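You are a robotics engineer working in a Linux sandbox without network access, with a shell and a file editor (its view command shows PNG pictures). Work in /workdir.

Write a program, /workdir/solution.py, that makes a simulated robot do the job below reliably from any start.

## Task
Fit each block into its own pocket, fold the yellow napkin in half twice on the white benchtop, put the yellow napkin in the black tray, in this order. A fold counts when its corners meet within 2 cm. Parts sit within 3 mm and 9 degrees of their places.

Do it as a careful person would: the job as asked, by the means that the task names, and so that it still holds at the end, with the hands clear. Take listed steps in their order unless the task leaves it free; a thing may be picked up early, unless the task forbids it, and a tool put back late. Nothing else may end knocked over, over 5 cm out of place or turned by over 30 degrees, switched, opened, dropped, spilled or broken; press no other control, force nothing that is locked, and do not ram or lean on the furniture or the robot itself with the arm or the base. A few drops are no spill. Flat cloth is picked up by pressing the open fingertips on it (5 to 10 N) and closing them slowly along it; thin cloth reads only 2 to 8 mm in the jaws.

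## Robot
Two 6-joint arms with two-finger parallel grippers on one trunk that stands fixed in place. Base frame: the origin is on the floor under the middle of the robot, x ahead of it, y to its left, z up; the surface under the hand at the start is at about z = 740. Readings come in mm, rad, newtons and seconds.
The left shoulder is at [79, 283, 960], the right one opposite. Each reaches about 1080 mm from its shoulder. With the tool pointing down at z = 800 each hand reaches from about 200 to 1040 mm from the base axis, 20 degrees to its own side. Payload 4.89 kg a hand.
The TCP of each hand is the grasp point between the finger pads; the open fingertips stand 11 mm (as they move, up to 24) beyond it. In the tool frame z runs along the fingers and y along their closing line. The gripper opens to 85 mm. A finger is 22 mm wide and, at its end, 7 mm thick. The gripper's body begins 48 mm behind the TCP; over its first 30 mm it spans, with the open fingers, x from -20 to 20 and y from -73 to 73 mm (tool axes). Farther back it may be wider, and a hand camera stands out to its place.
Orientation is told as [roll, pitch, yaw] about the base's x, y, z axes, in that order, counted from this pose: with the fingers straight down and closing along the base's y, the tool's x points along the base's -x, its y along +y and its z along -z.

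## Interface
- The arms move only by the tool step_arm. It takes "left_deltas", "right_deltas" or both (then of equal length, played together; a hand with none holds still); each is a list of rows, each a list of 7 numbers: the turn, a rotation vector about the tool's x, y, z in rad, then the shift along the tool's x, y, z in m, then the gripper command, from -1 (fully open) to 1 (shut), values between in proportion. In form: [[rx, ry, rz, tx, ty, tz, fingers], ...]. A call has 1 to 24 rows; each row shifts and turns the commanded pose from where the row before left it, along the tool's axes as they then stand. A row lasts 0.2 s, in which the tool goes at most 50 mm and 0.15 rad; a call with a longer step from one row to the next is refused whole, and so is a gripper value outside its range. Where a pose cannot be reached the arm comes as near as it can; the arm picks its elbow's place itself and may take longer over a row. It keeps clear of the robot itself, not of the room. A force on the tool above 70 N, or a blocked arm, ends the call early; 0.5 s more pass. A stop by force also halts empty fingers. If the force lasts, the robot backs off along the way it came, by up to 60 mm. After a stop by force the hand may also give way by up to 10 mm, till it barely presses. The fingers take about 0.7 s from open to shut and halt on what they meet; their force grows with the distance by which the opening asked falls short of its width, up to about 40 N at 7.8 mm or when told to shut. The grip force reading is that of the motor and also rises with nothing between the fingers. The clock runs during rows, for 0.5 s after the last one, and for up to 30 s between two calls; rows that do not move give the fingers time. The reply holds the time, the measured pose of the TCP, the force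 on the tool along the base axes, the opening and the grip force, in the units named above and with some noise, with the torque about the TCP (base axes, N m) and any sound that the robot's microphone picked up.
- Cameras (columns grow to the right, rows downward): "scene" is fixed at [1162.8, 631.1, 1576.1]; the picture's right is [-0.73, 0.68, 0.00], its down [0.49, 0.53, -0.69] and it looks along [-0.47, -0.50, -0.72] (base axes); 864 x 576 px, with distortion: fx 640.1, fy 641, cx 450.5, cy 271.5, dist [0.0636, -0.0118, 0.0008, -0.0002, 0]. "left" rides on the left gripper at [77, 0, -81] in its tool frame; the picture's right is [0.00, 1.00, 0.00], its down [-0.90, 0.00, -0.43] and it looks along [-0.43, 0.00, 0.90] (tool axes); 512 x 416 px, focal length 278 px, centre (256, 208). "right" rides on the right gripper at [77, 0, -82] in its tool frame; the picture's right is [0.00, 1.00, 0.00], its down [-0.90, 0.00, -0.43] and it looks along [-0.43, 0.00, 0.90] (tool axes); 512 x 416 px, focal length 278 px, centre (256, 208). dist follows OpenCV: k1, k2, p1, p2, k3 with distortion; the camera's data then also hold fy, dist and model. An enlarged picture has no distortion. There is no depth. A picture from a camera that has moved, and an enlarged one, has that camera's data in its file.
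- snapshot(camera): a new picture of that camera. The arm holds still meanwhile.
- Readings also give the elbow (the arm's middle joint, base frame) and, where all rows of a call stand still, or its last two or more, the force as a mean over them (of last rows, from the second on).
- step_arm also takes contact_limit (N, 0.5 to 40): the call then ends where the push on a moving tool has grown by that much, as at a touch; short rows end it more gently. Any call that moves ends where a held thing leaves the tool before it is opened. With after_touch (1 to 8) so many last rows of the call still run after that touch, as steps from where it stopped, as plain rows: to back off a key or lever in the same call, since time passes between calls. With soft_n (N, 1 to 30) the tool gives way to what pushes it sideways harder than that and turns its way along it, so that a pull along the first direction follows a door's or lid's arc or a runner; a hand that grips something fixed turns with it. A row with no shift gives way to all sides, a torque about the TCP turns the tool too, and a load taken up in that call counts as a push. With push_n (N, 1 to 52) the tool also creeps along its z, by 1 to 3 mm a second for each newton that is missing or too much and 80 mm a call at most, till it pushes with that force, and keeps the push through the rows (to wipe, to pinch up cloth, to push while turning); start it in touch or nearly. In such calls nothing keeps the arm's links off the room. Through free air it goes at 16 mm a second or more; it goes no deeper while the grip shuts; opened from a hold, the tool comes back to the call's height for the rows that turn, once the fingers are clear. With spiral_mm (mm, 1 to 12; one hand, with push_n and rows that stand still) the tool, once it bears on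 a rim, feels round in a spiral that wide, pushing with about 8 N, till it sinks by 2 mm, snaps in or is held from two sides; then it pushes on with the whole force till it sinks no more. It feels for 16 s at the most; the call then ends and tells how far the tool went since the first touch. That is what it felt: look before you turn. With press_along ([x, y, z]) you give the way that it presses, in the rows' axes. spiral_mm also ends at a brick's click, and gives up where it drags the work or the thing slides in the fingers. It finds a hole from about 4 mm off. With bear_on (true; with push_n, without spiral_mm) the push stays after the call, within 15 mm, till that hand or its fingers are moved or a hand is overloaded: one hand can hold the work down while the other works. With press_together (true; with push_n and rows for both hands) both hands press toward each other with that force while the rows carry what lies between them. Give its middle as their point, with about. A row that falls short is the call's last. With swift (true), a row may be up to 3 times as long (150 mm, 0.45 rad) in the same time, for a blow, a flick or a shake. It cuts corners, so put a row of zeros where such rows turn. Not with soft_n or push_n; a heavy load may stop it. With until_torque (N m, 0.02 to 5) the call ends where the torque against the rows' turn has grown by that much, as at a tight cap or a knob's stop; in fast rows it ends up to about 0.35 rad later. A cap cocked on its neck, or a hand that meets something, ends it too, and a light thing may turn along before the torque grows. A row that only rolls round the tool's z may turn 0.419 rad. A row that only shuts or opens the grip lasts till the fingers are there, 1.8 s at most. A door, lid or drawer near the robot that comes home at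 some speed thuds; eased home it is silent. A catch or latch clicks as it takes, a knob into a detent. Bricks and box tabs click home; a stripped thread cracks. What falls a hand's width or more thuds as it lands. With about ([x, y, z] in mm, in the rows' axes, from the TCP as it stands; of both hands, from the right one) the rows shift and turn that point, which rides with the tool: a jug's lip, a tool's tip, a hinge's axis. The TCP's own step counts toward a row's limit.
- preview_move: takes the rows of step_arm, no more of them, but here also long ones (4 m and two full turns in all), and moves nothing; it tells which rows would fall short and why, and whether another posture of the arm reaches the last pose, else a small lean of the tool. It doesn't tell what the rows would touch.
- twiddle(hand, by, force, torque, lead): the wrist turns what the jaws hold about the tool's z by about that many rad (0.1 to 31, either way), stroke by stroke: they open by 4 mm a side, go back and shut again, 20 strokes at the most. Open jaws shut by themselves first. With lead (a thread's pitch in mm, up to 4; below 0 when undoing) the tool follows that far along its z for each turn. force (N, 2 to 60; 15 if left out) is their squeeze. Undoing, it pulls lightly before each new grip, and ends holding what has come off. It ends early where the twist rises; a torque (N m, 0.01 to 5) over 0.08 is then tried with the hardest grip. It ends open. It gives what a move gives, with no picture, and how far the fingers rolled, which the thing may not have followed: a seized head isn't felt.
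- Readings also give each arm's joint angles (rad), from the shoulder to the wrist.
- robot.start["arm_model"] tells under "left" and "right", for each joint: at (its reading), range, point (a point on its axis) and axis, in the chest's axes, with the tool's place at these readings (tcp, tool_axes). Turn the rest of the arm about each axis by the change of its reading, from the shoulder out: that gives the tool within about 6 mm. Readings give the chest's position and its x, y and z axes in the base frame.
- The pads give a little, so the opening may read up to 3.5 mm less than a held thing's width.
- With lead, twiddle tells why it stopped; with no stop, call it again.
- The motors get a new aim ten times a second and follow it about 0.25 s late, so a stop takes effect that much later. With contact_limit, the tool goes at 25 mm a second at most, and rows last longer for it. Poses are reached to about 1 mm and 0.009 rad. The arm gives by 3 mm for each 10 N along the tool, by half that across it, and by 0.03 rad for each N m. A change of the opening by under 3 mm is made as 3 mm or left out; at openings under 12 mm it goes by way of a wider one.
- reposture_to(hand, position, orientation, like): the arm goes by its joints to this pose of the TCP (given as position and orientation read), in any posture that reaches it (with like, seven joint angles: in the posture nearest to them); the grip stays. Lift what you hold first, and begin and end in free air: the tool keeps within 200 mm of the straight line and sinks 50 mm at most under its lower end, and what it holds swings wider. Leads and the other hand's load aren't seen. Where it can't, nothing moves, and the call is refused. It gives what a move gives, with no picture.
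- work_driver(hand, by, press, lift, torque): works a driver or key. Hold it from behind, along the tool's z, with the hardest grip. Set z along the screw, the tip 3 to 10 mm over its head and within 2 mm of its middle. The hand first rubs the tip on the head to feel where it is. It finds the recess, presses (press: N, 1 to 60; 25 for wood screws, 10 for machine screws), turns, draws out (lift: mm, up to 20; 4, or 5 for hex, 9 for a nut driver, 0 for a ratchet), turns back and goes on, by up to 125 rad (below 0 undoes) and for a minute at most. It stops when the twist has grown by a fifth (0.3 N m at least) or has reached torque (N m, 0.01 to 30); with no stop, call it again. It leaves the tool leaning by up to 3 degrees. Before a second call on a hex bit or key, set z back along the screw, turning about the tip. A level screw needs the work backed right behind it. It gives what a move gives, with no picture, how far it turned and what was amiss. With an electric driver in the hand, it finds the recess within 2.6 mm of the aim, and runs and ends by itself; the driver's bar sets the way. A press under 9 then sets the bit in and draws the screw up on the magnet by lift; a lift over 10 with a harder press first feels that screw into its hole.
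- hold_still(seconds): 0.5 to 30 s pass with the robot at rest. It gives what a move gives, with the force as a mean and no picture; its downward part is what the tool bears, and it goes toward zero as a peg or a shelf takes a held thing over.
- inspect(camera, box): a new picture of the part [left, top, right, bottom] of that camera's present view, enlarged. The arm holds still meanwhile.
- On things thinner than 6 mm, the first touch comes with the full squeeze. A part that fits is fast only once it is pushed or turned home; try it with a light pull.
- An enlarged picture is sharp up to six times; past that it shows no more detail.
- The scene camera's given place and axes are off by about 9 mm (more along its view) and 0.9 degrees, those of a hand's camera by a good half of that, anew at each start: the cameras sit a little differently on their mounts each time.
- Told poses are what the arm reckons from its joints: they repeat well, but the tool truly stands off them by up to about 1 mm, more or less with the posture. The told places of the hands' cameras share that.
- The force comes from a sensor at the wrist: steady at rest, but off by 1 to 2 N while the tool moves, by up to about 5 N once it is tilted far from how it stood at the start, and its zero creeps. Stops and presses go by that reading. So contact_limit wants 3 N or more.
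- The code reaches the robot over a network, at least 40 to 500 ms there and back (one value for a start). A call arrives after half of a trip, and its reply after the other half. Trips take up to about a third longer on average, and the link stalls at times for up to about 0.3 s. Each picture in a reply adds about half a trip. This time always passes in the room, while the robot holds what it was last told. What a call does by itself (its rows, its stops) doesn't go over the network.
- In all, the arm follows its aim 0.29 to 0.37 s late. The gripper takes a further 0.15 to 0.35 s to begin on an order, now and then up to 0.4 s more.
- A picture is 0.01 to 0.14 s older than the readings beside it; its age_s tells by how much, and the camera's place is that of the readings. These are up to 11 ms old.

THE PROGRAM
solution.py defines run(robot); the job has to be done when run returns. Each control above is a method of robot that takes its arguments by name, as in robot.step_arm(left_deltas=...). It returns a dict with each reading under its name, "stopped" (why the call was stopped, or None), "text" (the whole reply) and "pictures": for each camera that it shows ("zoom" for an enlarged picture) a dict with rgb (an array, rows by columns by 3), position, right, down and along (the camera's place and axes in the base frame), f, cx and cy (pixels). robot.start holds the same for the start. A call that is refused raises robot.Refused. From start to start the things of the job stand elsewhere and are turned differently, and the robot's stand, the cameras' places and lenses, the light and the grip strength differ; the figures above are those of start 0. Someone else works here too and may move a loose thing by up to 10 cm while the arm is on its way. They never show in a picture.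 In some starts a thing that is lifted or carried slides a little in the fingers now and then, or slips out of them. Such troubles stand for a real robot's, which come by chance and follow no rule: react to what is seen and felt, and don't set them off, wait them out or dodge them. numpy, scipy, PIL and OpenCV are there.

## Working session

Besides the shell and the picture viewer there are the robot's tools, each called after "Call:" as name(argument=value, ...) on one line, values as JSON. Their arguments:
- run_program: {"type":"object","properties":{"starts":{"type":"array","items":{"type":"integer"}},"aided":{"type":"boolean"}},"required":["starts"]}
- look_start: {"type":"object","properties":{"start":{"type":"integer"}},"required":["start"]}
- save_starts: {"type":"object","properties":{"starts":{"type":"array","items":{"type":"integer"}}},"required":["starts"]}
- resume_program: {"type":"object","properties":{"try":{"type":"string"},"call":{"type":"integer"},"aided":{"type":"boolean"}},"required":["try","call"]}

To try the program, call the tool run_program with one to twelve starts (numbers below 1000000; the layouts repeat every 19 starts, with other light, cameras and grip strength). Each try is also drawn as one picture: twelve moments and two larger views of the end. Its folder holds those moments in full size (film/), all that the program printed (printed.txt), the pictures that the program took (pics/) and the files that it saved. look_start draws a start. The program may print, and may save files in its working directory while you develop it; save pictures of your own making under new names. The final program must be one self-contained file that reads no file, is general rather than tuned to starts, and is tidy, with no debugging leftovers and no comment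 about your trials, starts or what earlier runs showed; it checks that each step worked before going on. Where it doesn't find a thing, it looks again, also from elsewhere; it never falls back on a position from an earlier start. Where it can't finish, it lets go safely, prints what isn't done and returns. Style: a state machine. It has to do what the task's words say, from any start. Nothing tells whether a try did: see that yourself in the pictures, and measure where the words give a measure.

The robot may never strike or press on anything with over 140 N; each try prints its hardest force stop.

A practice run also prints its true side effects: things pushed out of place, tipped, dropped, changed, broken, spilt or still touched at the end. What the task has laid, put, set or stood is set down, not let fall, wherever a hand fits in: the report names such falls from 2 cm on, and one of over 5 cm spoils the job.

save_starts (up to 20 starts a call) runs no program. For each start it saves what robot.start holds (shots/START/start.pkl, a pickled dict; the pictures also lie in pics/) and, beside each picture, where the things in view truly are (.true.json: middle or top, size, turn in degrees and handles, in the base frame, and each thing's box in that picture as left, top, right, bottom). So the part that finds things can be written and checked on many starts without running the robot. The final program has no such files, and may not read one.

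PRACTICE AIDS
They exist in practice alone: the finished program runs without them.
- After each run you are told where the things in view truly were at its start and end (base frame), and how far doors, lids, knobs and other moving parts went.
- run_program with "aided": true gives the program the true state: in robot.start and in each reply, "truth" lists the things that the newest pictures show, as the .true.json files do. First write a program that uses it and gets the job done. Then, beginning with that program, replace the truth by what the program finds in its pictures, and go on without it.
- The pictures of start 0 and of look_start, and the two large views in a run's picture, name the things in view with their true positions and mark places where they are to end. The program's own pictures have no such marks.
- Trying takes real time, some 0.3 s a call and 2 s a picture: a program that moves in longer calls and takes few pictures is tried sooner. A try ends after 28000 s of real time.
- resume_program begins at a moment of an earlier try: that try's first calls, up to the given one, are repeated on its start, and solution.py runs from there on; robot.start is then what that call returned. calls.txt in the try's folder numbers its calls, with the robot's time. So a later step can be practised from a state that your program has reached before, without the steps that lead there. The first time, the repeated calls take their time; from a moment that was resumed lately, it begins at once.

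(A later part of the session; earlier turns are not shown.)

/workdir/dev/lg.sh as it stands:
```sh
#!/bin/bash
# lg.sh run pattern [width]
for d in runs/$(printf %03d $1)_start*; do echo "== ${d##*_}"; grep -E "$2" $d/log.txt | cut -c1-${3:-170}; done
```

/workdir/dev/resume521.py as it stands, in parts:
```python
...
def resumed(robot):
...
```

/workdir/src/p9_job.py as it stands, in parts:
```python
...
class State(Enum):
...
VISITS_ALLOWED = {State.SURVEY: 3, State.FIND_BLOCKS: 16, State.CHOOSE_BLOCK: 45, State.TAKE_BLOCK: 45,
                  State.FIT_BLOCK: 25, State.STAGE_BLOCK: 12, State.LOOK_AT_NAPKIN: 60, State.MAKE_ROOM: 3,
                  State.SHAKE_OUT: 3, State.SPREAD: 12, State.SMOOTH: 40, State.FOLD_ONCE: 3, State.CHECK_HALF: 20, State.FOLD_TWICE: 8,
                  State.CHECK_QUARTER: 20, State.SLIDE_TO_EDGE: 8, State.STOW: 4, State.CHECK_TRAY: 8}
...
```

```bash
cd /workdir && sed -n 286,368p src/p8_napkin.py; cat dev/w3.py; cat dev/resume521.py; cat mk.sh; cat dev/hooks.py
```

```text
    def check_held(self, least=-1.0):
        for arm in self.holds:
            if not least < arm.opening < 14:
                raise Trouble(f"the {arm.name} jaws read {arm.opening:.1f} mm, which is not a good pinch of cloth")

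    def lay_hem(self, station, way):
        """Come down while backing off, which lays the hem beyond the pinch outward, and let go."""
        low = station._replace(middle=station.middle - (way * 28, 0), height=5)
        self.carry([low._replace(height=10), low], step=8)
        self.rig.set_fingers({arm: 24 for arm in self.holds})
        self.withdraw(28 * UP)

    def slip_off(self, outward, depth):
        """Open the fingers a little and draw them off the fold."""
        self.rig.set_fingers({arm: 22 for arm in self.holds})
        self.withdraw(depth * at_height(outward, 0) + 6 * UP)

    def withdraw(self, shift, back=0.0):
        """Draw the hands away from the cloth, by a shift and back along their fingers, and lift them."""
        clear = {arm: arm.pose.backed(back).shifted(shift) for arm in self.holds}
        paths = {arm: [pose, pose.raised(100 - shift[2])] for arm, pose in clear.items()}
        self.let_go_at = {arm: tip_of(arm)[:2] for arm in self.holds}
        self.holds = {}
        if self.rig.move(paths, step=(10, 35)):
            self.rig.go(paths, step=(10, 35))

    # Carrying

    def station(self):
        a, b = (tip_of(arm) for arm in self.rig.arms)
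        return station_at(a, b, (a[2] + b[2]) / 2 - BENCH_Z)

    def paths(self, stations):
        poses = [self.poses(station) for station in stations]
        return {arm: [pose[arm] for pose in poses] for arm in self.holds}

    def carry(self, stations, step=20):
        self.rig.go(self.paths(stations), step)
        self.check_held()

    def hang(self, here, start):
        stations = lift_to(here, start)
        self.carry([here._replace(height=max(here.height, 0) + 20), stations[0]], step=(10, 20))
        self.carry(stations[1:], step=25)

    def draw_taut(self, station, most):
        """Move the hands apart, to some distance at the most, till the cloth between them pulls; gives their distance."""
        def pull():
            return (self.rig.left.force - self.rig.right.force)[:2] @ towards(station.line) / 2

        slack = pull()
        for _ in range(3):
            stopped = self.rig.move(self.paths([station._replace(span=most)]), 5, contact_limit=3.5)
            self.check_held()
            if not stopped or pull() - slack > 1.0:
                break
        return self.station().span

    # The steps

    def plan_spread(self, pairs):
        """The best grasp for spreading, its stations, the way in which they trail the cloth, and the most
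        cloth that can be between the hands. A whole hem should trail on the side on which the napkin lay, or else it ends up curled over."""
        left, right = self.rig.arms
        lane, _ = self.lane()
        choices = []
        for pair, way, kept in product(pairs, (AWAY, TOWARD), (True, False)):
            ends = np.array([pair.first, pair.second])
            inset = HEM_INSET if pair.whole and kept else PINCH_INSET
            along = unit(pair.second - pair.first)
            ends += (inset - PINCH_INSET) * left_of(along) + 5 * np.array([along, -along])
            places = dict(zip((right, left) if (way == AWAY) == kept else (left, right), ends))
            merit = pair.merit + 20 * (way == AWAY) + kept * (60 if pair.whole else 10)
            choices += [(merit - cost, places, inset, way, run_up, pair.whole) for cost, run_up in ((0, 105), (25, 40))[:1 + (way == TOWARD)]]
        for _, places, inset, way, run_up, whole in sorted(choices, key=lambda choice: -choice[0])[:300]:
            end = Station(lane + (way * (NAPKIN_SIDE / 2 - inset - 9) - 9, 0), ACROSS, NAPKIN_SIDE - 2 * PINCH_INSET, inset + 10)
            stations = self.trail(end, NAPKIN_SIDE - inset, way, run_up)
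            narrow = max(length(places[left] - places[right]), 170)
            checked = [stations[0]._replace(span=narrow), stations[0], end._replace(span=narrow), end._replace(height=5)]
            grasp = self.plan_grasp(places, checked, SPREAD_OPENING, (0, 0.4, -0.4, 0.8, -0.8), ANY_LEAN)
            if grasp:
                return grasp, stations, way, NAPKIN_SIDE + (-32 if whole else 10)
def run(robot):
    job=resumed(robot); job.napkin_hint=np.array([700,-220.]); job.tray_shift=-36; job.pale_on_top=None
    VISITS_ALLOWED.update({State.SHAKE_OUT:0,State.SPREAD:0,State.FIND_BLOCKS:0}); job.run(State.CHECK_HALF)
_ca=NapkinHands.carry
def _ca2(self,stations,step=20):
    if _TAG[0]=='fold_twice' and len(stations)>5:
        for part in (stations[:3],stations[3:4],stations[4:5],stations[5:]):
            _ca(self,part,step); t=_TAG[0]; _TAG[0]='t3'; c=part[-1].middle; self.rig.overview(prism(np.array([c-(150,90),c+90]),740,800+part[-1].height)); _TAG[0]=t
            O=own(); log('MOVE',np.int32(np.round(O-tip_of(self.rig.left))).tolist())
    else: _ca(self,stations,step)
NapkinHands.carry=_ca2
_D={'model': {'left': {'at': [0.05637, 0.22811, 0.0, 1.54165, 1.77064, 1.57045, 0.0562], 'range': [[-2.96706, 2.96706], [-1.65806, 1.95477], [0.0, 0.0], [0.03491, 2.86234], [-1.15192, 4.76475], [-2.96706, 2.96706], [-3.05433, 3.05433]], 'point': [[60.0, 420.0, 0.0], [52.2, 282.2, 0.0], [52.2, 282.2, 0.0], [155.5, 407.6, 414.0], [539.2, 386.0, 336.5], [532.1, 259.2, 336.5], [632.0, 253.5, 236.6]], 'axis': [[0.0, 0.0, -1.0], [0.0563, 0.9984, 0.0], [0.0, 0.0, 0.0], [0.0563, 0.9984, 0.0], [-0.0563, -0.9984, 0.0], [0.9984, -0.0563, 0.0009], [-0.0008, 0.0003, 1.0]], 'slides': [False, False, False, False, False, False, False], 'tcp': [632.1, 253.5, 94.6], 'tool_axes': [[-1.0, 0.0001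, -0.0008], [0.0001, 1.0, -0.0003], [0.0008, -0.0003, -1.0]]}, 'right': {'at': [-0.09495, 0.24051, 0.0, 1.71391, 1.95512, 1.57097, -0.09477], 'range': [[-2.96706, 2.96706], [-1.65806, 1.95477], [0.0, 0.0], [0.03491, 2.86234], [-1.15192, 4.76475], [-2.96706, 2.96706], [-3.05433, 3.05433]], 'point': [[60.0, -420.0, 0.0], [73.1, -282.6, 0.0], [73.1, -282.6, 0.0], [161.4, -422.6, 412.8], [523.3, -457.1, 266.0], [535.3, -330.7, 266.0], [635.0, -340.2, 166.1]], 'axis': [[0.0, 0.0, 1.0], [0.0948, 0.9955, 0.0], [0.0, 0.0, 0.0], [0.0948, 0.9955, 0.0], [-0.0948, -0.9955, 0.0], [-0.9955, 0.0948, -0.0006], [0.0006, -0.0002, -1.0]], 'slides': [False, False, False, False, False, False, False], 'tcp': [635.0, -340.2, 24.1], 'tool_axes': [[-1.0, 0.0001, -0.0006], [0.0001, 1.0, -0.0002], [0.0006, -0.0002, -1.0]]}}, 'chest': [0.1, 0.1, 960.1], 'fix': [[-3.3265528304944127, -0.7284228611250457, -0.35675427953181627], [[0.999994875993356, 0.00038769098928279105, 0.0031776851211895276], [-0.0003715248396605019, 0.9999869951134364, -0.0050864106493441735], [-0.0031796157513315363, 0.0050852039975870685, 0.9999820152102621]]], 'tints': {'scene': [1.0186335403726707, 1.0272108843537415, 0.9540000000000001], 'left': [1.0870445344129556, 1.008298755186722, 0.9054054054054054]}, 'board': [955.0, 77.0, 40.0], 'tray': [770.0, -521.0]}
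def resumed(robot):
    _pk.dump(_D,open('shim.pkl','wb'))
    class P:
        Refused=robot.Refused
        def __getattr__(s,n): return getattr(robot,n)
    p=P(); r=dict(robot.hold_still(seconds=0.5)); pics={}
    for c in ('left','right','scene'):
        q=robot.snapshot(camera=c); pics[c]=q['pictures'][c]; _note(q)
    r.update(arm_model=_D['model'],pictures=pics); r['chest position']=_D['chest']; p.start=r
    job=Job(p); S=job.scene; job.rig.left.fix=Frame(*_D['fix']); S.tints.update({k:np.array(v) for k,v in _D['tints'].items()})
    S.board=Frame([*_D['board'][:2],760],turn(np.radians(_D['board'][2]))); S.tray=Frame([*_D['tray'],740]); S.front=_D['tray'][0]-197; S.seated=set(SHAPES)
    _SC[0]=S; return job
def run(robot):
    resumed(robot).run(State.CHECK_QUARTER)
#!/bin/bash
cd /workdir; cat src/p*.py dev/hooks.py "$@" dev/tail.py > solution.py; python3 -m py_compile solution.py && python3 dev/smoke.py
# ---- dev hooks
import builtins as _b, traceback as _tbk, pickle as _pk, time as _time, os as _os
_LOG=open('log.txt','w'); _T0=_time.time(); _N=[0]; _TRUTH={}; _NOW=[0.0]
def log(*a):
    _b.print('[%d %.0fs/%.0f]'%(_N[0],_NOW[0],_time.time()-_T0),*[np.round(x,2).tolist() if isinstance(x,(np.ndarray,float,np.floating)) else x for x in a],file=_LOG,flush=True)
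def _note(r):
    for t in r.get('truth',[]) or []: _TRUTH[t['name']]=t
_call=Rig.call
def _logged(self,control,**kw):
    _N[0]+=1
    r=_call(self,control,**kw); _note(r); _NOW[0]=r.get('t') or _NOW[0]
    if control not in('snapshot','inspect'):
        arms=[a for a in self.arms if a.name+'_deltas' in kw]
        extra=[l for l in r['text'].split('\n') if not l.startswith(('t:','left_','right_','chest','left joints','right joints'))]
        log(' ',control,max([len(v) for k,v in kw.items() if k.endswith('deltas')]+[0]),{k:v for k,v in kw.items() if not k.endswith('deltas')} or '',
            *['%s p%s a%s f%s t%.2f w%.1f'%(a.name[0],a.pose.p.tolist(),tool_angles(a.pose).round(3).tolist(),a.force.round(1).tolist(),a.torque[0],a.opening) for a in arms],*[e[:200] for e in extra])
    else:
        name=list(r['pictures'])[0]; d=dict(r['pictures'][name]); 
        d['rgb']=cv2.imencode('.png',d['rgb'])[1]
        _os.makedirs('k',exist_ok=True)
        _pk.dump(dict(data=d,camera=kw['camera'],truth=r.get('truth'),reply={k:v for k,v in self.reply.items() if k not in('pictures','text','truth')},
                      fix={a.name:(a.fix.p,a.fix.R) for a in self.arms},mount={a.name:(a.mount.p,a.mount.R) for a in self.arms},tag=_TAG[0],tint=_SC[0].tints.get(kw['camera']) if _SC[0] else None),open('k/%03d.pkl'%_N[0],'wb'))
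        log('  pic',kw['camera'],_TAG[0])
    return r
_TAG=['']
Rig.call=_logged
_init=Rig.__init__
def _init2(self,robot):
    _init(self,robot); _note(robot.start); log('begin',_time.strftime('%H:%M:%S'))
Rig.__init__=_init2
def print(*a): log('PRINT',*a)
def _tb(sh):
    t=_TRUTH.get(sh.name+' block')
    if not t: return None
    R=turn(np.radians(t['yaw'])); c=(sh.section.max(0)+sh.section.min(0))/2
    return Frame(np.array(t['centre'])-R@at_height(c,0),R)
_SC=[None]
def _wrapstate(name):
    f=getattr(Job,name)
    def g(self):
        _SC[0]=self.scene; _TAG[0]=name; h=self.block_hand
        log('STATE',name,h.shape.name if h.shape and 'block' in name else '')
        r=f(self)
        if name=='choose_block' and r is State.TAKE_BLOCK: log('GRIP',h.shape.name,'pocket' if h.for_pocket else 'STAGE','w',h.grip.width,'cost',h.grip.cost,np.degrees(tool_angles(h.grip.hold)).round())
        if name=='find_blocks': log('FOUND',len(self.scene.seated),{s.name[:4]:(round(float(length(f.p-_tb(s).p)),1) if _tb(s) else '?') for s,f in self.scene.loose.items()})
        return r
    setattr(Job,name,g)
for _s in State:
    if hasattr(Job,_s.name.lower()): _wrapstate(_s.name.lower())
_ch=BlockHand.check_hold
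def _ch2(self,p,c):
    e=self.held(); old=self.hold; _ch(self,p,c); t=_tb(self.shape)
    log('HOLD',self.shape.name,'CHANGED' if self.hold is not old else 'kept','now-exp',self.held().p-e.p,np.degrees(rotvec_of(self.held().R@e.R.T)).round(),'true-exp',(t.p-e.p) if t else '',_TRUTH.get(self.shape.name+' block',{}).get('tilt'))
BlockHand.check_hold=_ch2
_tr=Scene.track
def _tr2(self,shape,least):
    f=self.loose[shape]; r=_tr(self,shape,least); t=_tb(shape)
    log('TRACK',shape.name,least,'LOST' if r is None else 'ok','true-last',(t.p-f.p) if t else '', 'true-seen',(t.p-r.p) if t and r else ''); return r
Scene.track=_tr2
def nap(): return _TRUTH['yellow napkin']
def own(): return np.array(nap()['own_corners'])
def lognap(tag):
    n=nap(); O=own(); log('NAP',tag,np.int32(O).tolist(),'open',n['lies_open'],'top',n['top_z'])
def gaps(tag):
    O=own(); D=length(O[:,None]-O); log('GAPS',tag,np.int32(D[np.triu_indices(4,1)]).tolist(),'MAX %.0f'%D.max(),np.int32(np.round(O[1:]-O[0])).tolist() if D.max()<80 else '')
_sn=Job.see_napkin
def _sn2(self,*a):
    s=_sn(self,*a); c=s.cloth; aided='yellow napkin' in _TRUTH
    if aided: lognap(_TAG[0])
    log('CLOTH area',c.area/340**2,'sides',np.int32(length(s.sides)),'misfit %.0f'%s.misfit,'hems',[(int(h.span),sum(h.cornered)) for h in c.hems[:4]])
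    try:
        if c.area>0.7*340**2: log('LACKS',[np.int32(np.round(s.weave(k,5).lacks[:,0])).tolist() for k in range(4)],[bool(s.open_from(k)) for k in range(4)])
        if _TAG[0]=='check_half':
            k=s.side_facing((-1,0)); log('LEDGES',self.pale_on_top,np.int32(np.round(s.weave(k+1,5,self.pale_on_top,-24).lacks.T*[[-1],[1]])).tolist(),'along',np.int32(np.round(s.weave(k,4,least=-14).lacks.T)).tolist())
        if _TAG[0]=='check_tray': log('TRAY',np.int32(self.scene.tray.local(at_height(s.corners,740))[:,:2]).tolist(),np.int32(np.array(nap()['corners'])-[*_TRUTH['kit tray']['top'][:2],740]).tolist() if aided else '')
    except Exception as e: log('ERR',repr(e))
    if _TAG[0].startswith(('check','stow')):
        if aided: gaps(_TAG[0])
        O=own()[:,:2] if aided else s.corners
        if _TAG[0]=='check_half': O=s.corners
        t=_TAG[0]; _TAG[0]='s_'+t; self.rig.overview(prism(np.vstack([s.corners+25,s.corners-25]),740,770)); _TAG[0]=t
    return s
Job.see_napkin=_sn2
def glance(H,tag):
    t=_TAG[0]; _TAG[0]=tag; P=np.array([tip_of(a)[:2] for a in H.holds]); z=max(tip_of(a)[2] for a in H.holds)
    H.rig.overview(prism(np.vstack([P+90,P-90]),740,z+20)); _TAG[0]=t
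    if 'yellow napkin' in _TRUTH: lognap(tag)
_pi=NapkinHands.pinch
def _pi2(self,g,*f):
    log('PINCH line %.2f cost %.2f'%(g.line-ACROSS,g.cost),*[(a.name[0],g.places[a].round().tolist(),np.round(h,2).tolist(),'corner at %.0f'%length(own()[:,:2]-g.places[a]).min() if 'yellow napkin' in _TRUTH else '') for a,h in g.holds.items()])
    try: _pi(self,g,*f)
    finally: log('PINCHED',[a.opening for a in g.holds])
    if g.opening>=FOLD_OPENING:
        t=_TAG[0]; _TAG[0]='p_'+t
        for a in g.holds:
            p=tip_of(a); y=a.pose.R[:,1]; self.rig.view(a,np.array([p+70*y,p-70*y,p+UP*30,p-UP*20]))
        _TAG[0]=t
NapkinHands.pinch=_pi2
_sf=NapkinHands.shut_from_above
def _sf2(self,arm,*a):
    t=_TAG[0]; _TAG[0]='f_'+t; self.rig.view(arm); _TAG[0]=t
    _sf(self,arm,*a); log('FACES',arm.name,arm.opening,'pitch %.2f'%arm.pose.lean)
    _TAG[0]='g_'+t; self.rig.view(arm); _TAG[0]=t
NapkinHands.shut_from_above=_sf2
_pa=NapkinHands.pat
def _pa2(self,arm,place):
    t=_TAG[0]; _TAG[0]='b_pat'; self.rig.overview(prism(np.array([place+60,place-200]),740,780)); _TAG[0]=t
    if 'yellow napkin' in _TRUTH: gaps('before_pat')
    _pa(self,arm,place)
NapkinHands.pat=_pa2
_ha=NapkinHands.hang
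def _ha2(self,here,start):
    _ha(self,here,start)
    if _TAG[0]!='spread': glance(self,'h_'+_TAG[0])
NapkinHands.hang=_ha2
_dt=NapkinHands.draw_taut
def _dt2(self,*s):
    r=_dt(self,*s); log('TAUT',r); return r
NapkinHands.draw_taut=_dt2

_tu=NapkinHands.tug
def _tu2(self,g,puller,by):
    log('TUG by %.0f'%by,puller.name[0],*[(a.name[0],g.places[a].round().tolist(),np.round(h,2).tolist()) for a,h in g.holds.items()]); _tu(self,g,puller,by)
NapkinHands.tug=_tu2
_sm=Job.smooth
def _sm2(self):
    log('SLACK',[[int(s.amount) for s in g] for g in self.sheet.slacks()]); return _sm(self)
Job.smooth=_sm2
```

```bash
cd /workdir && cat src/p5_napkin_sight.py; cat dev/w1.py dev/z4.py dev/w2.py
```

```text
# ---------------------------------------------------------------- seeing the tray and the bench

TRAY_HALF = 120.0
TRAY_HEIGHT = 30.0
TRAY_FLOOR = 4.0
TRAY_OUTLINE = quad(TRAY_HALF, TRAY_HALF, TRAY_HALF)
TRAY_POINTS = np.vstack([at_height(np.linspace(a, b, 48), z) for z in (8, 19, TRAY_HEIGHT)
                         for a, b in zip(TRAY_OUTLINE, np.roll(TRAY_OUTLINE, -1, 0))])
TRAY = namedtuple("Solid", "corners")(np.vstack([at_height(TRAY_OUTLINE, TRAY_HEIGHT), at_height(grown(TRAY_OUTLINE, -4), 0)]))


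def spot_tray(picture, colours):
    """The frame at the middle of the tray's underside, from a dark square in a lighter surround; None if
    there is none in view."""
    dark = colours.bright < 0.42 * np.percentile(colours.bright, 95)
    layer = WORKSPACE.draw(picture, np.where(dark, 1, -1), BENCH_Z + 0.7 * TRAY_HEIGHT)
    offsets = Plan((-216, -216), (217, 217), WORKSPACE.cell).places
    best = (1.4, None)
    for yaw in np.radians(np.arange(-45, 45, 3)):
        out = np.abs(offsets @ turn(yaw)[:2, :2]).max(-1) - TRAY_HALF
        inner, outer = (out <= 0) & (out > -60), (out > 0) & (out < 28)
        score = cv2.filter2D(layer, -1, inner / inner.sum() - outer / outer.sum(), borderType=cv2.BORDER_CONSTANT)
        if score.max() > best[0]:
            best = (score.max(), Frame(at_height(WORKSPACE.places.reshape(-1, 2)[score.argmax()], BENCH_Z), turn(yaw)))
    return best[1]


def track_tray(picture, colours, last, hidden=None):
    """The tray's exact frame, from where it last stood or else from a search of the picture."""
    for guess in (last, spot_tray(picture, colours)):
        if guess is not None:
            fit = fit_block(picture, TRAY, guess, on_level(8, 0.05), (12, 8, 5, 3), hidden)
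            if fit.support > 0.5 and fit.error < 1.5:
                return fit.frame
    return None


def bench_front(picture, colours):
    """The x at which the white benchtop begins; None if its front edge is not in view."""
    bright = WORKSPACE.draw(picture, colours.bright / np.percentile(colours.bright, 95))
    pale = (WORKSPACE.draw(picture, colours.bench()) > 0.5) & (bright > 0.45)
    first = pale.argmax(0)
    before = bright[np.maximum(first - 5, 0), np.arange(len(first))]
    rows = first[(first > 5) & (before > 0) & (before < 0.3)]
    votes = np.convolve(np.bincount(rows, minlength=8), np.ones(7), "same")
    if votes.max() < 75:
        return None
    return float(WORKSPACE.low[0] + WORKSPACE.cell * (np.median(rows[np.abs(rows - votes.argmax()) <= 4]) - 0.5))


# ---------------------------------------------------------------- seeing the napkin

NAPKIN_SIDE = 340.0
NAPKIN_HUE = 46.0
PLAID_PITCH = 34.0
PLAID_STRIPE = 10.0
OUTLINE_STEP = 2.5
FLAT_SIDE = 335.0

Hem = namedtuple("Hem", "points span cornered")
Slack = namedtuple("Slack", "amount ends")


def yellowness(colours):
    """Saturation in the napkin's hue; shading leaves it alone."""
    off = np.abs((colours.hue - NAPKIN_HUE + 180) % 360 - 180)
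    lit = np.clip(colours.bright / np.percentile(colours.bright, 95) * (1 + 2 * colours.saturation) * 8 - 2.4, 0, 1)
    return np.float32(colours.saturation * lit * np.clip((17 + 0.9 / (colours.saturation + 0.01) - off) / 5, 0, 1))


def signed_area(polygon):
    return float((left_of(polygon) * np.roll(polygon, -1, 0)).sum() / 2)


def resampled(loop, step):
    loop = np.vstack([loop, loop[:1]])
    run = np.r_[0, np.cumsum(length(np.diff(loop, axis=0)))]
    return np.column_stack([np.interp(np.arange(0, run[-1], step), run, c) for c in loop.T])


def stretches(flags):
    """The index ranges in which a closed chain of flags is set."""
    shift = int(np.argmin(flags))
    labels, count = ndimage.label(np.roll(flags, -shift))
    return [np.flatnonzero(labels == k + 1) + shift for k in range(count)]


def see_cloth(picture, colours, plan, excluded, layers):
    """The napkin in a picture, taken to lie so many layers thick; or None."""
    level = BENCH_Z + 1 + 2 * layers
    yellow = plan.draw(picture, yellowness(colours) * ~excluded, level)
    near = cv2.dilate(yellow, disc(4 / plan.cell))
    mask = morph(yellow > np.maximum(0.05, 0.3 * near), cv2.MORPH_CLOSE, 10 / plan.cell)
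    for part in blobs(morph(mask, cv2.MORPH_OPEN, 2 / plan.cell), 6000 / plan.cell ** 2):
        if np.percentile(yellow[part], 85) > 0.3:
            return Cloth(plan, yellow, ndimage.binary_fill_holes(part), plan.draw(picture, np.ones(excluded.shape), level) > 0.5)
    return None


class Cloth:
    """The napkin as a picture shows it from above: its outline (anticlockwise), area and free hems."""

    def __init__(self, plan, yellow, mask, seen):
        self.plan, self.yellow, self.mask = plan, yellow, mask
        contour = max(cv2.findContours(np.uint8(mask), cv2.RETR_EXTERNAL, cv2.CHAIN_APPROX_NONE)[0], key=len)
        loop = ndimage.gaussian_filter1d(plan.place(contour[:, 0]), 1.5, axis=0, mode="wrap")
        self.outline = resampled(loop if signed_area(loop) > 0 else loop[::-1], OUTLINE_STEP)
        self.area = signed_area(self.outline)
        self.middle = (self.outline.min(0) + self.outline.max(0)) / 2
        self.whole = bool(plan.read(plan.room(seen), self.outline).min() > 4 + plan.cell)
        self.depth = plan.room(mask)
        self.hems = self.find_hems()

    def bends(self, reach):
        """The angle by which the outline turns at each point, over so many points either way."""
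        before = self.outline - np.roll(self.outline, reach, 0)
        after = np.roll(self.outline, -reach, 0) - self.outline
        return np.arctan2((left_of(before) * after).sum(1), (before * after).sum(1))

    def hem_scores(self):
        """How well the plaid inside each point of the outline matches that of a hem, for the hems that
        end in a yellow band and for those that end in a pale one."""
        reach = int(0.5 * PLAID_PITCH / OUTLINE_STEP)
        chain = np.stack([np.roll(self.outline, -k, 0) for k in range(-reach, reach + 1)], 1)
        tangent = unit(chain[:, -1] - chain[:, 0])
        depths = np.arange(4.0, 46.0, 1.5)
        along = np.linspace(-0.5, 0.5, 12, endpoint=False) * PLAID_PITCH
        grid = (chain.mean(1)[:, None, None] + depths[:, None, None] * left_of(tangent)[:, None, None]
                + along[:, None] * tangent[:, None, None])
        profile = self.plan.read(self.yellow, grid).mean(2)
        inside = self.plan.read(self.mask, grid).mean((1, 2)) > 0.93
        swing = profile.std(1) / np.maximum(profile.mean(1), 0.05)
        profile = unit(profile - profile.mean(1, keepdims=True))
        scores = []
        for stripe_at in (PLAID_PITCH - PLAID_STRIPE / 2, PLAID_STRIPE / 2):
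            each = []
            for shift in (-2.5, 0, 2.5):
                off = np.abs((depths - stripe_at - shift + PLAID_PITCH / 2) % PLAID_PITCH - PLAID_PITCH / 2)
                template = np.clip((off - PLAID_STRIPE / 2) / 5, -0.5, 0.5)
                each.append(profile @ unit(template - template.mean()))
            scores.append(np.max(each, 0) * inside * np.clip(swing / 0.22, 0, 1))
        return scores

    def find_hems(self):
        hems = []
        count = len(self.outline)
        for score in self.hem_scores():
            good = (ndimage.median_filter(score, 5, mode="wrap") > 0.75) & (np.abs(self.bends(7)) < 0.6)
            for run in stretches(good):
                if len(run) * OUTLINE_STEP >= 25:
                    (first, starts), (last, ends) = self.hem_end(run[::-1]), self.hem_end(run)
                    points = self.outline[np.arange(first, last + 1) % count]
                    hems.append(Hem(points, OUTLINE_STEP * (len(points) - 1), (starts, ends)))
        return sorted(hems, key=lambda hem: -hem.span)

    def hem_end(self, run):
        """Follows a hem on for as long as it keeps straight; tells where it ends, and whether in a corner."""
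        count, way = len(self.outline), int(np.sign(run[-1] - run[0]))
        last = self.outline[run[-min(len(run), 16):] % count]
        tangent = unit(last[-1] - last[0])
        inward = way * left_of(tangent)
        end = run[-1]
        while abs(end - run[-1]) < 14 and abs((self.outline[(end + way) % count] - last.mean(0)) @ inward) < 3.5:
            end += way
        onward = unit(self.outline[(end + 14 * way) % count] - self.outline[(end + 2 * way) % count])
        return end, bool(onward @ inward > 0.93)

    def rectangle(self):
        """The corners (anticlockwise) of the four-sided figure that runs along most of the outline."""
        corners = cv2.boxPoints(cv2.minAreaRect(np.float32(self.outline))).astype(float)
        corners = corners if signed_area(corners) > 0 else corners[::-1]
        for tolerance in (25, 10, 5):
            lines = []
            for a, b in zip(corners, np.roll(corners, -1, 0)):
                along, off = (self.outline - a) @ unit(b - a), (self.outline - a) @ left_of(unit(b - a))
                near = (np.abs(off) < tolerance) & (along > 10) & (along < length(b - a) - 10)
                if near.sum() < 10:
                    return corners
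                vx, vy, x, y = cv2.fitLine(np.float32(self.outline[near]), cv2.DIST_HUBER, 0, 0.01, 0.01).ravel()
                lines.append(np.cross((x, y, 1), (x + vx, y + vy, 1)))
            meets = np.cross(np.roll(lines, 1, 0), lines)
            corners = meets[:, :2] / meets[:, 2:]
        return corners

    def misfit(self, corners):
        """How far the outline strays from a figure at the worst, and how far it keeps from its corners."""
        return max(np.abs(outside_by(corners, self.outline)).max(), length(self.outline[:, None] - corners).min(0).max() / 1.4)

    def rim(self, point, way):
        """The last place on the cloth along a line through a point; the point itself if the line misses the cloth."""
        line = point + np.arange(-1.5 * NAPKIN_SIDE, 1.5 * NAPKIN_SIDE, 0.5)[:, None] * way
        on_cloth = line[self.plan.read(self.mask, line) > 0.5]
        return on_cloth[-1] if len(on_cloth) else point

    def thread(self, point, way):
        """Places on a line from rim to rim, and the length of cloth up to each, counted from the middle of a pale stripe."""
        start = self.rim(point, -way)
        run = np.arange(0, max(length(self.rim(point, way) - start), 2.0))
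        places = start + run[:, None] * way
        band = np.linspace(-0.5, 0.5, 12, endpoint=False)[:, None] * PLAID_PITCH * left_of(way)
        profile = self.plan.read(self.yellow, places[:, None] + band).mean(1)
        wave = (ndimage.uniform_filter1d(profile, int(PLAID_PITCH)) - profile) * np.exp(-2j * np.pi * run / PLAID_PITCH)
        phase = np.unwrap(np.angle(ndimage.gaussian_filter1d(wave, 16, mode="constant")))
        trusted = np.clip(run, min(45, run[-1] / 2), max(run[-1] - 45, run[-1] / 2))
        return places, run + PLAID_PITCH * np.interp(trusted, run, phase) / (2 * np.pi)


class Weave:
    """Parallel lines across the napkin's top layer, with the length of cloth from the hem at their
    start to each of their places, as the plaid tells it. Of two opposite hems one is pale. `lacks` is
    the cloth that is missing at each line's start and end; below zero, a lower layer sticks out."""

    def __init__(self, cloth, points, way, pale_first, least):
        self.places, counts = zip(*(cloth.thread(point, way) for point in points))
        readings = []
        for pale in (True, False) if pale_first is None else (pale_first,):
            lengths = [count + (0.5 if pale else -0.5) * PLAID_STRIPE for count in counts]
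            lengths = [own - PLAID_PITCH * np.floor((own[0] - least) / PLAID_PITCH) for own in lengths]
            lacks = np.array([(own[0], NAPKIN_SIDE - own[-1]) for own in lengths])
            readings.append((np.abs(lacks[:, 0] - 1).sum(), pale, lengths, lacks))
        _, self.pale_first, self.lengths, self.lacks = min(readings, key=lambda reading: reading[0])

    def place(self, line, cloth_length):
        return self.places[line][np.abs(self.lengths[line] - cloth_length).argmin()]


class Sheet:
    """The napkin as a four-sided figure; side k runs anticlockwise from corner k."""

    def __init__(self, cloth):
        self.cloth = cloth
        self.corners = cloth.rectangle()
        self.sides = np.roll(self.corners, -1, 0) - self.corners
        self.misfit = cloth.misfit(self.corners)

    def way(self, side):
        return unit(self.sides[side % 4] - self.sides[(side + 2) % 4])

    def outward(self, side):
        return -left_of(self.way(side))

    def side_facing(self, direction):
        return max(range(4), key=lambda side: self.outward(side) @ direction)

    def near_edge(self):
        """The middle of the edge that faces the robot, and the way from it into the cloth."""
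        outward = self.outward(self.side_facing((-1, 0)))
        return self.cloth.rim(self.corners.mean(0), outward), -outward

    def measures(self, along, across, tolerance, side=0):
        """Whether the figure is a rectangle of this size."""
        sides = np.roll(self.sides, -side, 0)
        square = np.abs((unit(sides) * np.roll(unit(sides), 1, 0)).sum(1)).max() < 0.12
        return square and (np.abs(length(sides).reshape(2, 2) - (along, across)) < tolerance).all()

    def weave(self, side, lines, pale_first=None, least=-8):
        """Lines that run along a side, from near it to near the opposite one."""
        first, last = (self.corners[k % 4] + self.sides[k % 4] / 2 for k in (side, side + 2))
        inset = 24 * unit(last - first)
        return Weave(self.cloth, np.linspace(first + inset, last - inset, lines), self.way(side), pale_first, least)

    def open_from(self, side):
        """The weave along a side if the napkin lies smooth from the hem at that side's start to beyond
        its middle, and no more than a pleat's worth is missing at the far end; else None."""
        if not self.measures(NAPKIN_SIDE - 40, NAPKIN_SIDE - 6, (50, 22), side):
            return None
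        along, across = self.weave(side, 5), self.weave(side - 1, 7).lacks[:5]
        smooth = np.abs(along.lacks[:, 0]).max() < 12 and np.abs(np.median(along.lacks[:, 0])) < 6
        return along if smooth and np.abs(across).max() < 12 and along.lacks[:, 1].max() < 95 else None

    def slacks(self):
        """By how much each edge, and then each diagonal, is shorter than on a flat, square napkin, with places at its ends."""
        edges, diagonals = [], []
        for corner, side in zip(self.corners, self.sides):
            way = unit(side)
            a, b = (self.cloth.rim(corner + side / 2 + 20 * left_of(way), end * way) for end in (-1, 1))
            edges.append(Slack(FLAT_SIDE - length(b - a), (a + 14 * way, b - 14 * way)))
        lines = self.corners[2:] - self.corners[:2]
        for corner, line, other in zip(self.corners, lines, lines[::-1]):
            inset = 35 * unit(line)
            diagonals.append(Slack((length(other) - length(line)) / np.sqrt(2), (corner + inset, corner + line - inset)))
        return edges, diagonals

    def fold_ends(self, weave, cloth_length, inset):
        """Places just inside the two ends of the line across a weave that has so much cloth before it."""
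        ends = [weave.place(line, cloth_length) for line in (0, -1)]
        out = unit(ends[0] - ends[1])
        return [self.cloth.rim(end, way) - inset * way for end, way in zip(ends, (out, -out))]
def truth(job):
    job.rig.call('snapshot',camera='scene'); return own().copy()
def scoop_axes(inward,p,roll=0.0):
    a=at_height(inward,0); z=a*np.sin(p)-UP*np.cos(p); n=(a*np.cos(p)+UP*np.sin(p))*np.cos(roll)+at_height(left_of(inward),0)*np.sin(roll)
    return np.column_stack([np.cross(-n,z),-n,z])
def scene_look(job,tag,P):
    t=_TAG[0]; _TAG[0]=tag; job.rig.overview(P); _TAG[0]=t; lognap(tag)
def run(robot):
    job=resumed(robot); H,rig=job.napkin_hands,job.rig; job.napkin_hint=np.array([700,-220.]); job.tray_shift=-36
    L,R=rig.arms; sheet=job.see_napkin(); O=truth(job)
    side=sheet.side_facing((-1,0)); weave=sheet.weave(side,4,least=-14); so=np.minimum(weave.lacks[0],0)
    hems,crease=sheet.fold_ends(weave,(NAPKIN_SIDE+so[0]-so[1])/2,17); u=unit(crease-hems); edge=hems-17*u; _TAG[0]='fold_twice'
    def rep(tag):
        Q=truth(job); log('MOVE',tag,np.int32(np.round((Q-O)[:,1]*[-1,-1,1,1])).tolist(),'dx',np.int32(np.round((Q-O)[:,0])).tolist(),[a.opening for a in rig.arms])
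    line=heading(u); hold=Hold(np.pi,-RLEAN); rp=tips_at(crease,0,line+hold.yaw,hold.pitch,ROPEN)
    A=scoop_axes(u,P)
    def lp(depth,h): return Frame(at_height(edge+depth*u,BENCH_Z+h)-A[:,1]*(LOPEN/2+7),A).backed(tip_reach(LOPEN))
    L.order,R.order=LOPEN,ROPEN
    rig.travel_both({L:lp(-14,70),R:rp.raised(70)}); rig.go({L:[lp(-14,45)],R:[rp.raised(35)]},step=20,rest=2); H.holds={R:hold}
    H.close_along([R],H.press({R:rp},12)); rig.play({R:[R.still()]*2})
    r0=R.pose; t0=tip_of(R); box=prism(np.array([edge-70,edge+70,crease]),740,800)
    for lift,tip in STAGES:
        rp=(Frame(t0,spin(tip*at_height(left_of(u),0)))@r0.shifted(-t0)).raised(lift)
        rig.go({R:[rp],L:[lp(-22,LOW)]},step=8,rest=2); _TAG[0]='t1'; rig.view(L,prism(np.array([edge-(0,60),edge+(50,60)]),740,790))
    hold=Hold(np.pi,-RLEAN-tip)
    rig.go({L:[lp(DEPTH,LOW)]},step=6,rest=1)
    rows=[]
    for L.order in (*np.arange(LOPEN-8,10,-8),0,0,0): rows.append(L.still())
    rig.play({L:rows}); log('MOVE left jaws',L.opening); _TAG[0]='t2'; rig.view(L)
    lt,rt=tip_of(L),tip_of(R); here=station_at(lt,rt,rt[2]-BENCH_Z); up=lt[2]-rt[2]
    def poses(st,roll):
        al=towards(st.line); share=np.sin(roll)
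        tip=at_height(st.middle-al*st.span/2+left_of(al)*AHEAD*share,BENCH_Z+st.height+UPW*(1-share)+3*share)
        return {L:Frame(tip,scoop_axes(al,P,roll)).backed(tip_reach(0)),R:H.poses(st,{R:hold})[R]}
    def carry(sts,step):
        ps=[poses(s,-s.tilt/0.45*ROLL) for s in sts]; rig.go({a:[q[a] for q in ps] for a in (L,R)},step)
    sts=H.fold_stations(here.span,ROPEN); lift=lift_to(here,sts[0])
    carry([here._replace(height=here.height+20),lift[0]],(10,20)); carry(lift[1:],25)
    c=sts[0].middle; scene_look(job,'t3',prism(np.array([c-100,c+100]),760,1000)); log('MOVE jaws',L.opening,R.opening)
    carry(sts,15); c=sts[-1].middle; scene_look(job,'t4',prism(np.array([c-(190,100),c+100]),740,800))
    lt2=tip_of(L); rig.set_fingers({L:16,R:22}); out=at_height(-towards(ACROSS),0)
    rig.go({L:[L.pose.backed(12).shifted(out*20),L.pose.backed(12).shifted(out*40).raised(80)]},step=(6,20))
    H.slip_off((AWAY,0),ROPEN/2); pat(job,lt2[:2]+(-6,-4)); job.napkin_hint=np.array([730,-220.])
    _TAG[0]='check_quarter'; job.see_napkin(); after(job)
def look(job,tag,c,r=130,z=800):
    scene_look(job,tag,prism(np.array([np.array(c[:2])-r,np.array(c[:2])+r]),720,z)); O=own(); log('MOVE',tag,np.int32(np.round(O[1:]-O[0])).tolist(),'gap %.0f'%length(O[:,None]-O).max())
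def pat(job,place):
    H,rig=job.napkin_hands,job.rig; L=rig.left; L.order=0; rig.park(rig.right)
    pose=tips_at(place,0,0,0); pose=L.leaning_out(pose,at_height(place,740)); look(job,'t5',place-(80,70))
    rig.travel(L,pose.raised(55)); rig.move({L:[pose.raised(-6)]},step=6,contact_limit=12); rig.go({L:[L.pose.raised(80)]})
def slide(job,place,by,angle=0.0,yaw=0.0,opening=70):
    H,rig=job.napkin_hands,job.rig; R=rig.right
    g=Grasp(0,{R:place},yaw,{R:Hold(0,0)},opening); poses=H.approach(g); opt=H.press(poses,9); p0=R.pose
    n=int(max(length(by)/8,abs(angle)/0.09))+1
    ps=[Frame(p0.p+at_height(np.array(by)*t,0),turn(angle*t)@p0.R) for t in np.linspace(0,1,n+1)]
    rig.play({R:[R.row(a,b) for a,b in zip(ps,ps[1:])]+[R.still()]},**opt); H.withdraw(20*UP)
def stow3(job):
    H,rig=job.napkin_hands,job.rig; sheet=job.sheet; R=rig.right; front=job.scene.front; rig.park(rig.left)
    k=sheet.side_facing((-1,0)); out=sheet.outward(k); edge=sheet.cloth.rim(sheet.corners.mean(0),out); ang=-wrap(heading(-out)); _TAG[0]='stow'
    goal=np.array([front-OVER,edge[1]]); slide(job,edge-55*out,goal+(55,0)-(edge-55*out),ang,-ang); look(job,'t6',goal+(80,0))
    a=np.array([1.0,0])
    def pp(x,y,h,opening,p=SP):
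        A=scoop_axes(a,p); return Frame(np.array([x,y,BENCH_Z+h])-A[:,1]*opening/2,A).backed(tip_reach(opening))
    y=goal[1]; R.order=85; rig.travel(R,pp(front-50,y,20,85)); rig.go({R:[pp(front-50,y,-42,85),pp(front-6,y,-42,85)]},step=10,rest=1)
    _TAG[0]='t7'; rig.view(R)
    rig.go({R:[pp(front-6,y,4,85),pp(front-2,y,10,85)]},step=6,rest=1); rig.view(R)
    os_=(*np.linspace(85,13,10),0); rows=[]
    for b,R.order in zip(os_,os_[1:]): rows.append(R.row(pp(front-2,y,10,b),pp(front-2,y,10,max(R.order,4))))
    rig.play({R:rows+[R.still()]*2}); rig.view(R); log('MOVE jaws',R.opening); look(job,'t8',goal+(60,0))
    t=job.scene.tray.p; H.holds={R:Hold(0,0)}
    rig.go({R:[pp(front+10,y,80,0,0.6),pp(front+60,y,205,0,0.3)]},step=12); look(job,'t8',(front+60,y),90,960)
    rig.go({R:[pp(t[0]+100,t[1],205,0,0.3),pp(t[0]+90,t[1],160,0,0.3)]},step=20,rest=2); look(job,'t8',t+(40,0,0),130,900)
    rig.go({R:[pp(t[0]+40,t[1],125,0,0.45),pp(t[0]-25,t[1],55,0,0.6),pp(t[0]-58,t[1],20,0,0.6)]},step=10,rest=1); look(job,'t8',t)
    rig.set_fingers({R:18}); rig.go({R:[R.pose.backed(25),R.pose.backed(45).raised(80)]},step=(8,30)); H.holds={}
    job.napkin_hint=t[:2]; _TAG[0]='check_tray'; job.see_napkin(); look(job,'t9',t)
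P=0.85; LOPEN=48; ROPEN=70; RLEAN=0.1; STAGES=[(26,0)]; LOW=1.5; DEPTH=14; AHEAD=24; UPW=20; ROLL=1.4; OVER=27; SP=0.95
def after(job):
    stow3(job)
```

```bash
cd /workdir && cat > dev/w4.py <<'E'
LEAD=0.0
def run(robot):
    job=resumed(robot); job.napkin_hint=np.array([700,-220.]); job.tray_shift=-36; job.pale_on_top=None; job.napkin_hands.scoops=True
    VISITS_ALLOWED.update({State.SHAKE_OUT:0,State.SPREAD:0,State.FIND_BLOCKS:0,State.SLIDE_TO_EDGE:0}); job.run(State.CHECK_HALF)
E
./mk.sh dev/resume521.py dev/w3.py dev/w4.py; cat dev/tail.py; ls runs 2>/dev/null | tail -3; ls -d */ | head -30
```

```text
smoke ok
_run=run
def run(robot):
    try: _run(robot)
    except Exception as e:
        log('CRASH',_tbk.format_exc()); _b.print('CRASH',repr(e)[:80])
071_start15
072_start15
073_start15
__pycache__/
dev/
pics/
runs/
shots/
src/
src_037/
start0/
v/
```

Call:
resume_program(try="049_start15", call=386, aided=true)

```text
start 15: the program ran to its end; ended at 833 s after 47 calls; force stops 0; side effects: none; picture: runs/074_start15/film.png
truly, at the start (base frame, mm): block board middle [955.0, 77.0, 750.0], turned 40.0 degrees; square block middle [925.0, 253.0, 761.0], turned 166.0 degrees; round block middle [708.0, 32.0, 761.0], turned -103.0 degrees; hexagonal block middle [652.0, -49.0, 761.0], turned -45.0 degrees; triangular block middle [817.0, 362.0, 761.0], turned 133.0 degrees; oblong block middle [677.0, 112.0, 761.0], turned -30.0 degrees; half-round block middle [810.0, 13.0, 761.0], turned -86.0 degrees; pentagonal block middle [741.0, 303.0, 761.0], turned 18.0 degrees; oval block middle [792.0, 108.0, 761.0], turned -159.0 degrees; trapezoid block middle [647.0, 395.0, 761.0], turned -75.0 degrees; yellow napkin middle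 [818.0, -199.0, 760.0], its own corners [[808.0, -108.0, 741.0], [742.0, -179.0, 741.0], [819.0, -292.0, 741.0], [905.0, -139.0, 741.0]], 27% lying open; white benchtop top [925.0, -150.0, 740.0], turned -90.0 degrees; kit tray top [770.0, -485.0, 744.0], turned -90.0 degrees; black tray middle [770.0, -485.0, 755.0], turned -90.0 degrees
truly, at the end (base frame, mm): block board middle [955.0, 77.0, 750.0], turned 40.0 degrees; square block middle [877.0, 84.0, 768.0], turned 129.0 degrees; round block middle [919.0, 119.0, 768.0], turned -95.0 degrees; hexagonal block middle [962.0, 155.0, 768.0], turned -21.0 degrees; triangular block middle [910.0, 37.0, 768.0], turned 160.0 degrees; oblong block middle [955.0, 77.0, 768.0], turned 39.0 degrees; half-round block middle [997.0, 114.0, 768.0], turned 40.0 degrees; pentagonal block middle [948.0, 0.0, 768.0], turned -33.0 degrees; oval block middle [990.0, 34.0, 768.0], turned -141.0 degrees; trapezoid block middle [1034.0, 69.0, 768.0], turned 40.0 degrees; yellow napkin middle [717.0, -204.0, 744.0], its own corners [[644.0, -124.0, 741.0], [657.0, -113.0, 741.0], [656.0, -121.0, 750.0], [643.0, -116.0, 748.0]], 26% lying open; white benchtop top [925.0, -150.0, 740.0], turned -90.0 degrees; kit tray top [771.0, -520.0, 744.0], turned -90.0 degrees
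```

```bash
cd /workdir; dev/lg.sh 74 'GAPS|MOVE|PRINT|FACES|STATE|LEDGES|CLOTH' 220; python3 dev/sh.py 4 380 74_15 f_fold_twice,g_fold_twice,h_fold_twice,t3,b_pat,s_check_quarter
```

```text
== start15
[0 0s/5] STATE check_half 
[6 762s/13] CLOTH area 0.47 sides [163, 333, 164, 331] misfit 5 hems [(337, 2), (327, 2), (167, 2), (162, 2)]
[6 762s/13] LEDGES None [[-2, -2, -2, -2, -3], [173, 174, 174, 173, 169]] along [[0, -2, -2, 0], [4, 3, 2, 0]]
[6 762s/13] GAPS check_half [9, 331, 333, 330, 332, 7] MAX 333 
[7 762s/15] STATE fold_twice 
[17 791s/109] FACES left 1.5 pitch 0.85
[23 801s/192] MOVE [[-52, 33, -136], [-47, 53, -107], [-92, 22, -122], [-97, 25, -128]]
[25 803s/209] MOVE [[-119, 41, -69], [-90, 58, -61], [-128, 40, -59], [-135, 45, -62]]
[27 805s/225] MOVE [[-138, 36, -35], [-109, 55, -42], [-140, 33, -20], [-148, 39, -22]]
[29 807s/240] MOVE [[-145, 40, -15], [-133, 51, -15], [-129, 41, -2], [-143, 47, -4]]
[35 819s/287] GAPS before_pat [16, 18, 10, 12, 14, 17] MAX 18 [[12, 11, -1], [16, 4, 8], [-1, 9, 5]]
[38 827s/310] STATE check_quarter 
[42 832s/319] CLOTH area 0.24 sides [168, 157, 167, 171] misfit 6 hems [(167, 2), (147, 1), (122, 1), (115, 0)]
[42 832s/319] GAPS check_quarter [17, 15, 10, 12, 15, 14] MAX 17 [[13, 11, 0], [12, 3, 9], [-1, 8, 7]]
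[43 832s/321] PRINT Gave up at SLIDE_TO_EDGE: the napkin is not in the tray, folded twice.
```

View /workdir/v/a.png

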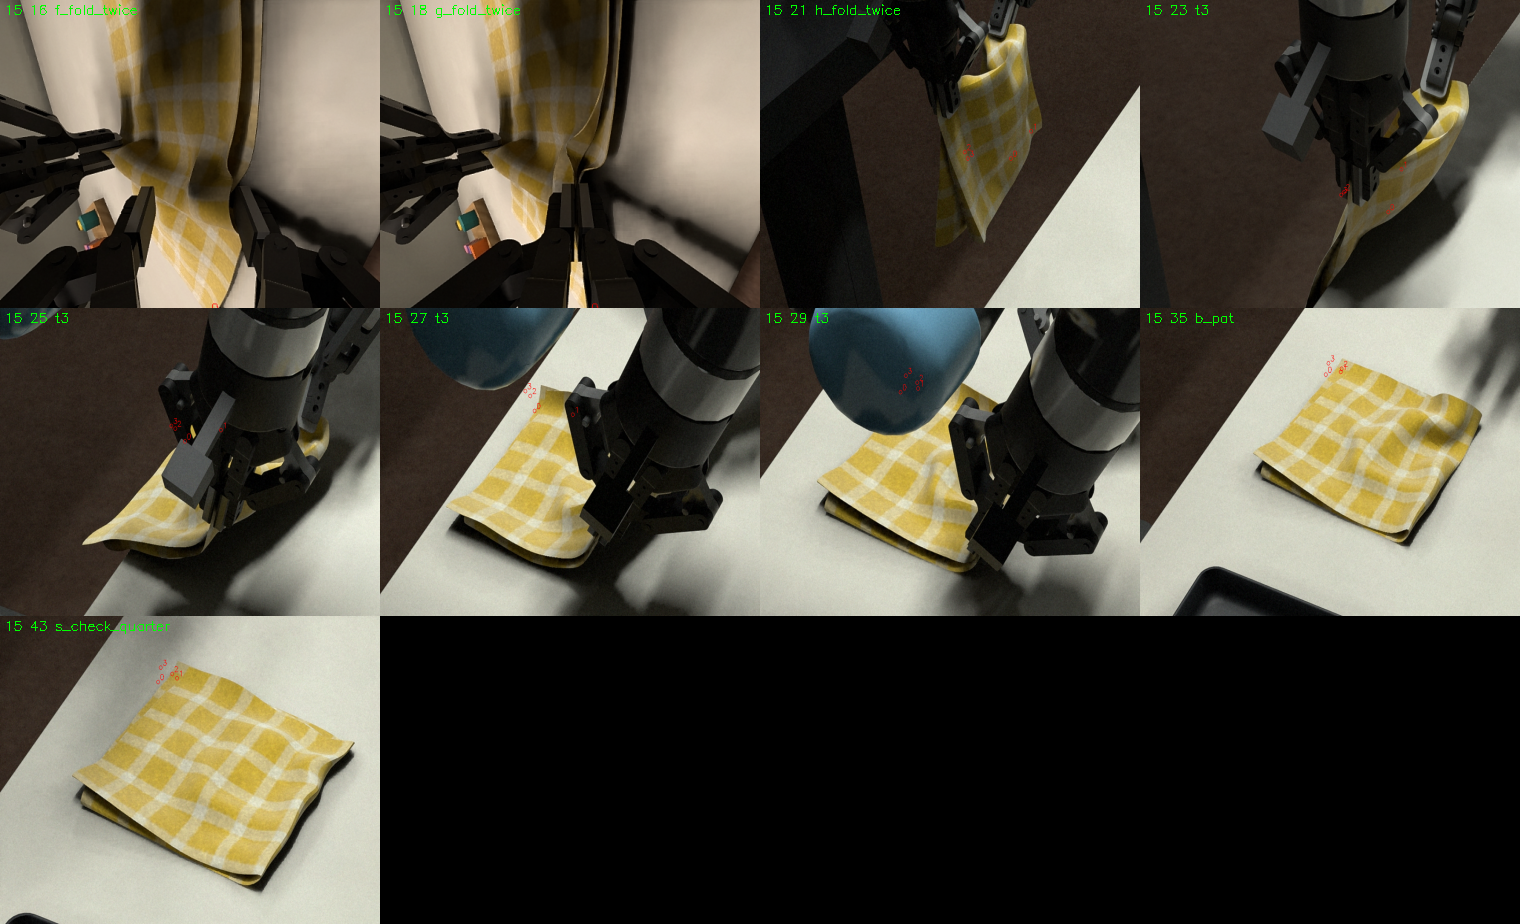

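```bash
cd /workdir && for r in 66 67 68 71 72 73; do echo "-- $r"; dev/lg.sh $r 'GAPS|MOVE t[59]' 160 | tail -4; done; grep -n "def shut_from_above" -A12 src/p8_napkin.py; tail -2 runs/037_start*/log.txt | cut -c1-120 | grep -v '^$' | head -40
```

```text
-- 66
== start15
[31 817s/174] GAPS check_quarter [125, 111, 4, 18, 129, 115] MAX 130
[51 857s/260] GAPS check_tray [127, 92, 5, 35, 132, 98] MAX 133
-- 67
== start15
[36 843s/217] GAPS check_quarter [16, 13, 10, 15, 12, 6] MAX 16
[56 884s/346] GAPS check_tray [17, 25, 20, 39, 36, 7] MAX 40
-- 68
[31 824s/252] MOVE t5 [[12, 6, -2], [8, -4, 7], [5, 2, 6]] gap 14
[38 838s/276] GAPS check_quarter [14, 11, 7, 14, 13, 6] MAX 14
[68 905s/443] GAPS check_tray [16, 11, 5, 13, 11, 9] MAX 16
[70 905s/445] MOVE t9 [[12, 11, -1], [10, 0, 6], [3, 4, 2]] gap 16
-- 71
[6 762s/10] GAPS check_half [9, 331, 333, 330, 332, 7] MAX 333 
[19 784s/41] GAPS check_half [15, 332, 334, 331, 333, 7] MAX 334 
[43 843s/284] GAPS before_pat [13, 30, 23, 41, 36, 14] MAX 41 [[12, 3, -5], [-17, -25, 3], [-21, -11, 3]]
[50 856s/318] GAPS check_quarter [13, 33, 25, 44, 38, 13] MAX 45 [[12, 3, -5], [-22, -25, 3], [-22, -12, 3]]
-- 72
[6 762s/15] GAPS check_half [9, 331, 333, 330, 332, 7] MAX 333 
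[20 792s/74] GAPS check_half [13, 331, 333, 331, 333, 7] MAX 333 
[51 856s/378] GAPS before_pat [16, 24, 19, 40, 35, 9] MAX 41 [[15, 4, -4], [-22, -11, 3], [-19, -2, 4]]
[58 869s/412] GAPS check_quarter [16, 24, 19, 40, 35, 8] MAX 41 [[15, 4, -4], [-22, -11, 3], [-19, -3, 5]]
-- 73
[51 858s/370] GAPS before_pat [14, 20, 19, 34, 33, 6] MAX 35 [[14, 0, -5], [-20, -2, 3], [-19, 4, 2]]
[58 871s/397] GAPS check_quarter [13, 20, 19, 34, 33, 6] MAX 34 [[13, 0, -5], [-20, -2, 3], [-19, 4, 2]]
[74 910s/485] GAPS stow [13, 21, 19, 34, 31, 12] MAX 35 [[12, 5, -2], [-17, -13, 4], [-18, -5, -5]]
[92 956s/651] GAPS check_tray [14, 13, 13, 27, 27, 7] MAX 28 [[12, 7, -5], [-9, -9, 3], [-13, -3, 2]]
277:    def shut_from_above(self, arm, first, last, axes):
278-        """Shut a pitched hand while its lower pad goes from one place to another."""
279-        count = int(arm.order / 8)
280-        orders, places = (*np.linspace(arm.order, 13, count), 0), np.linspace(first, last, count + 1)
281-        poses = [lower_pad_at(place, axes, max(order, 4)) for place, order in zip(places, orders)]
282-        rows = []
283-        for arm.order, a, b in zip(orders[1:], poses, poses[1:]):
284-            rows.append(arm.row(a, b))
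285-        self.rig.play({arm: rows + [arm.still()] * 2})
286-
287-    def check_held(self, least=-1.0):
288-        for arm in self.holds:
289-            if not least < arm.opening < 14:tail: option used in invalid context -- 2
```

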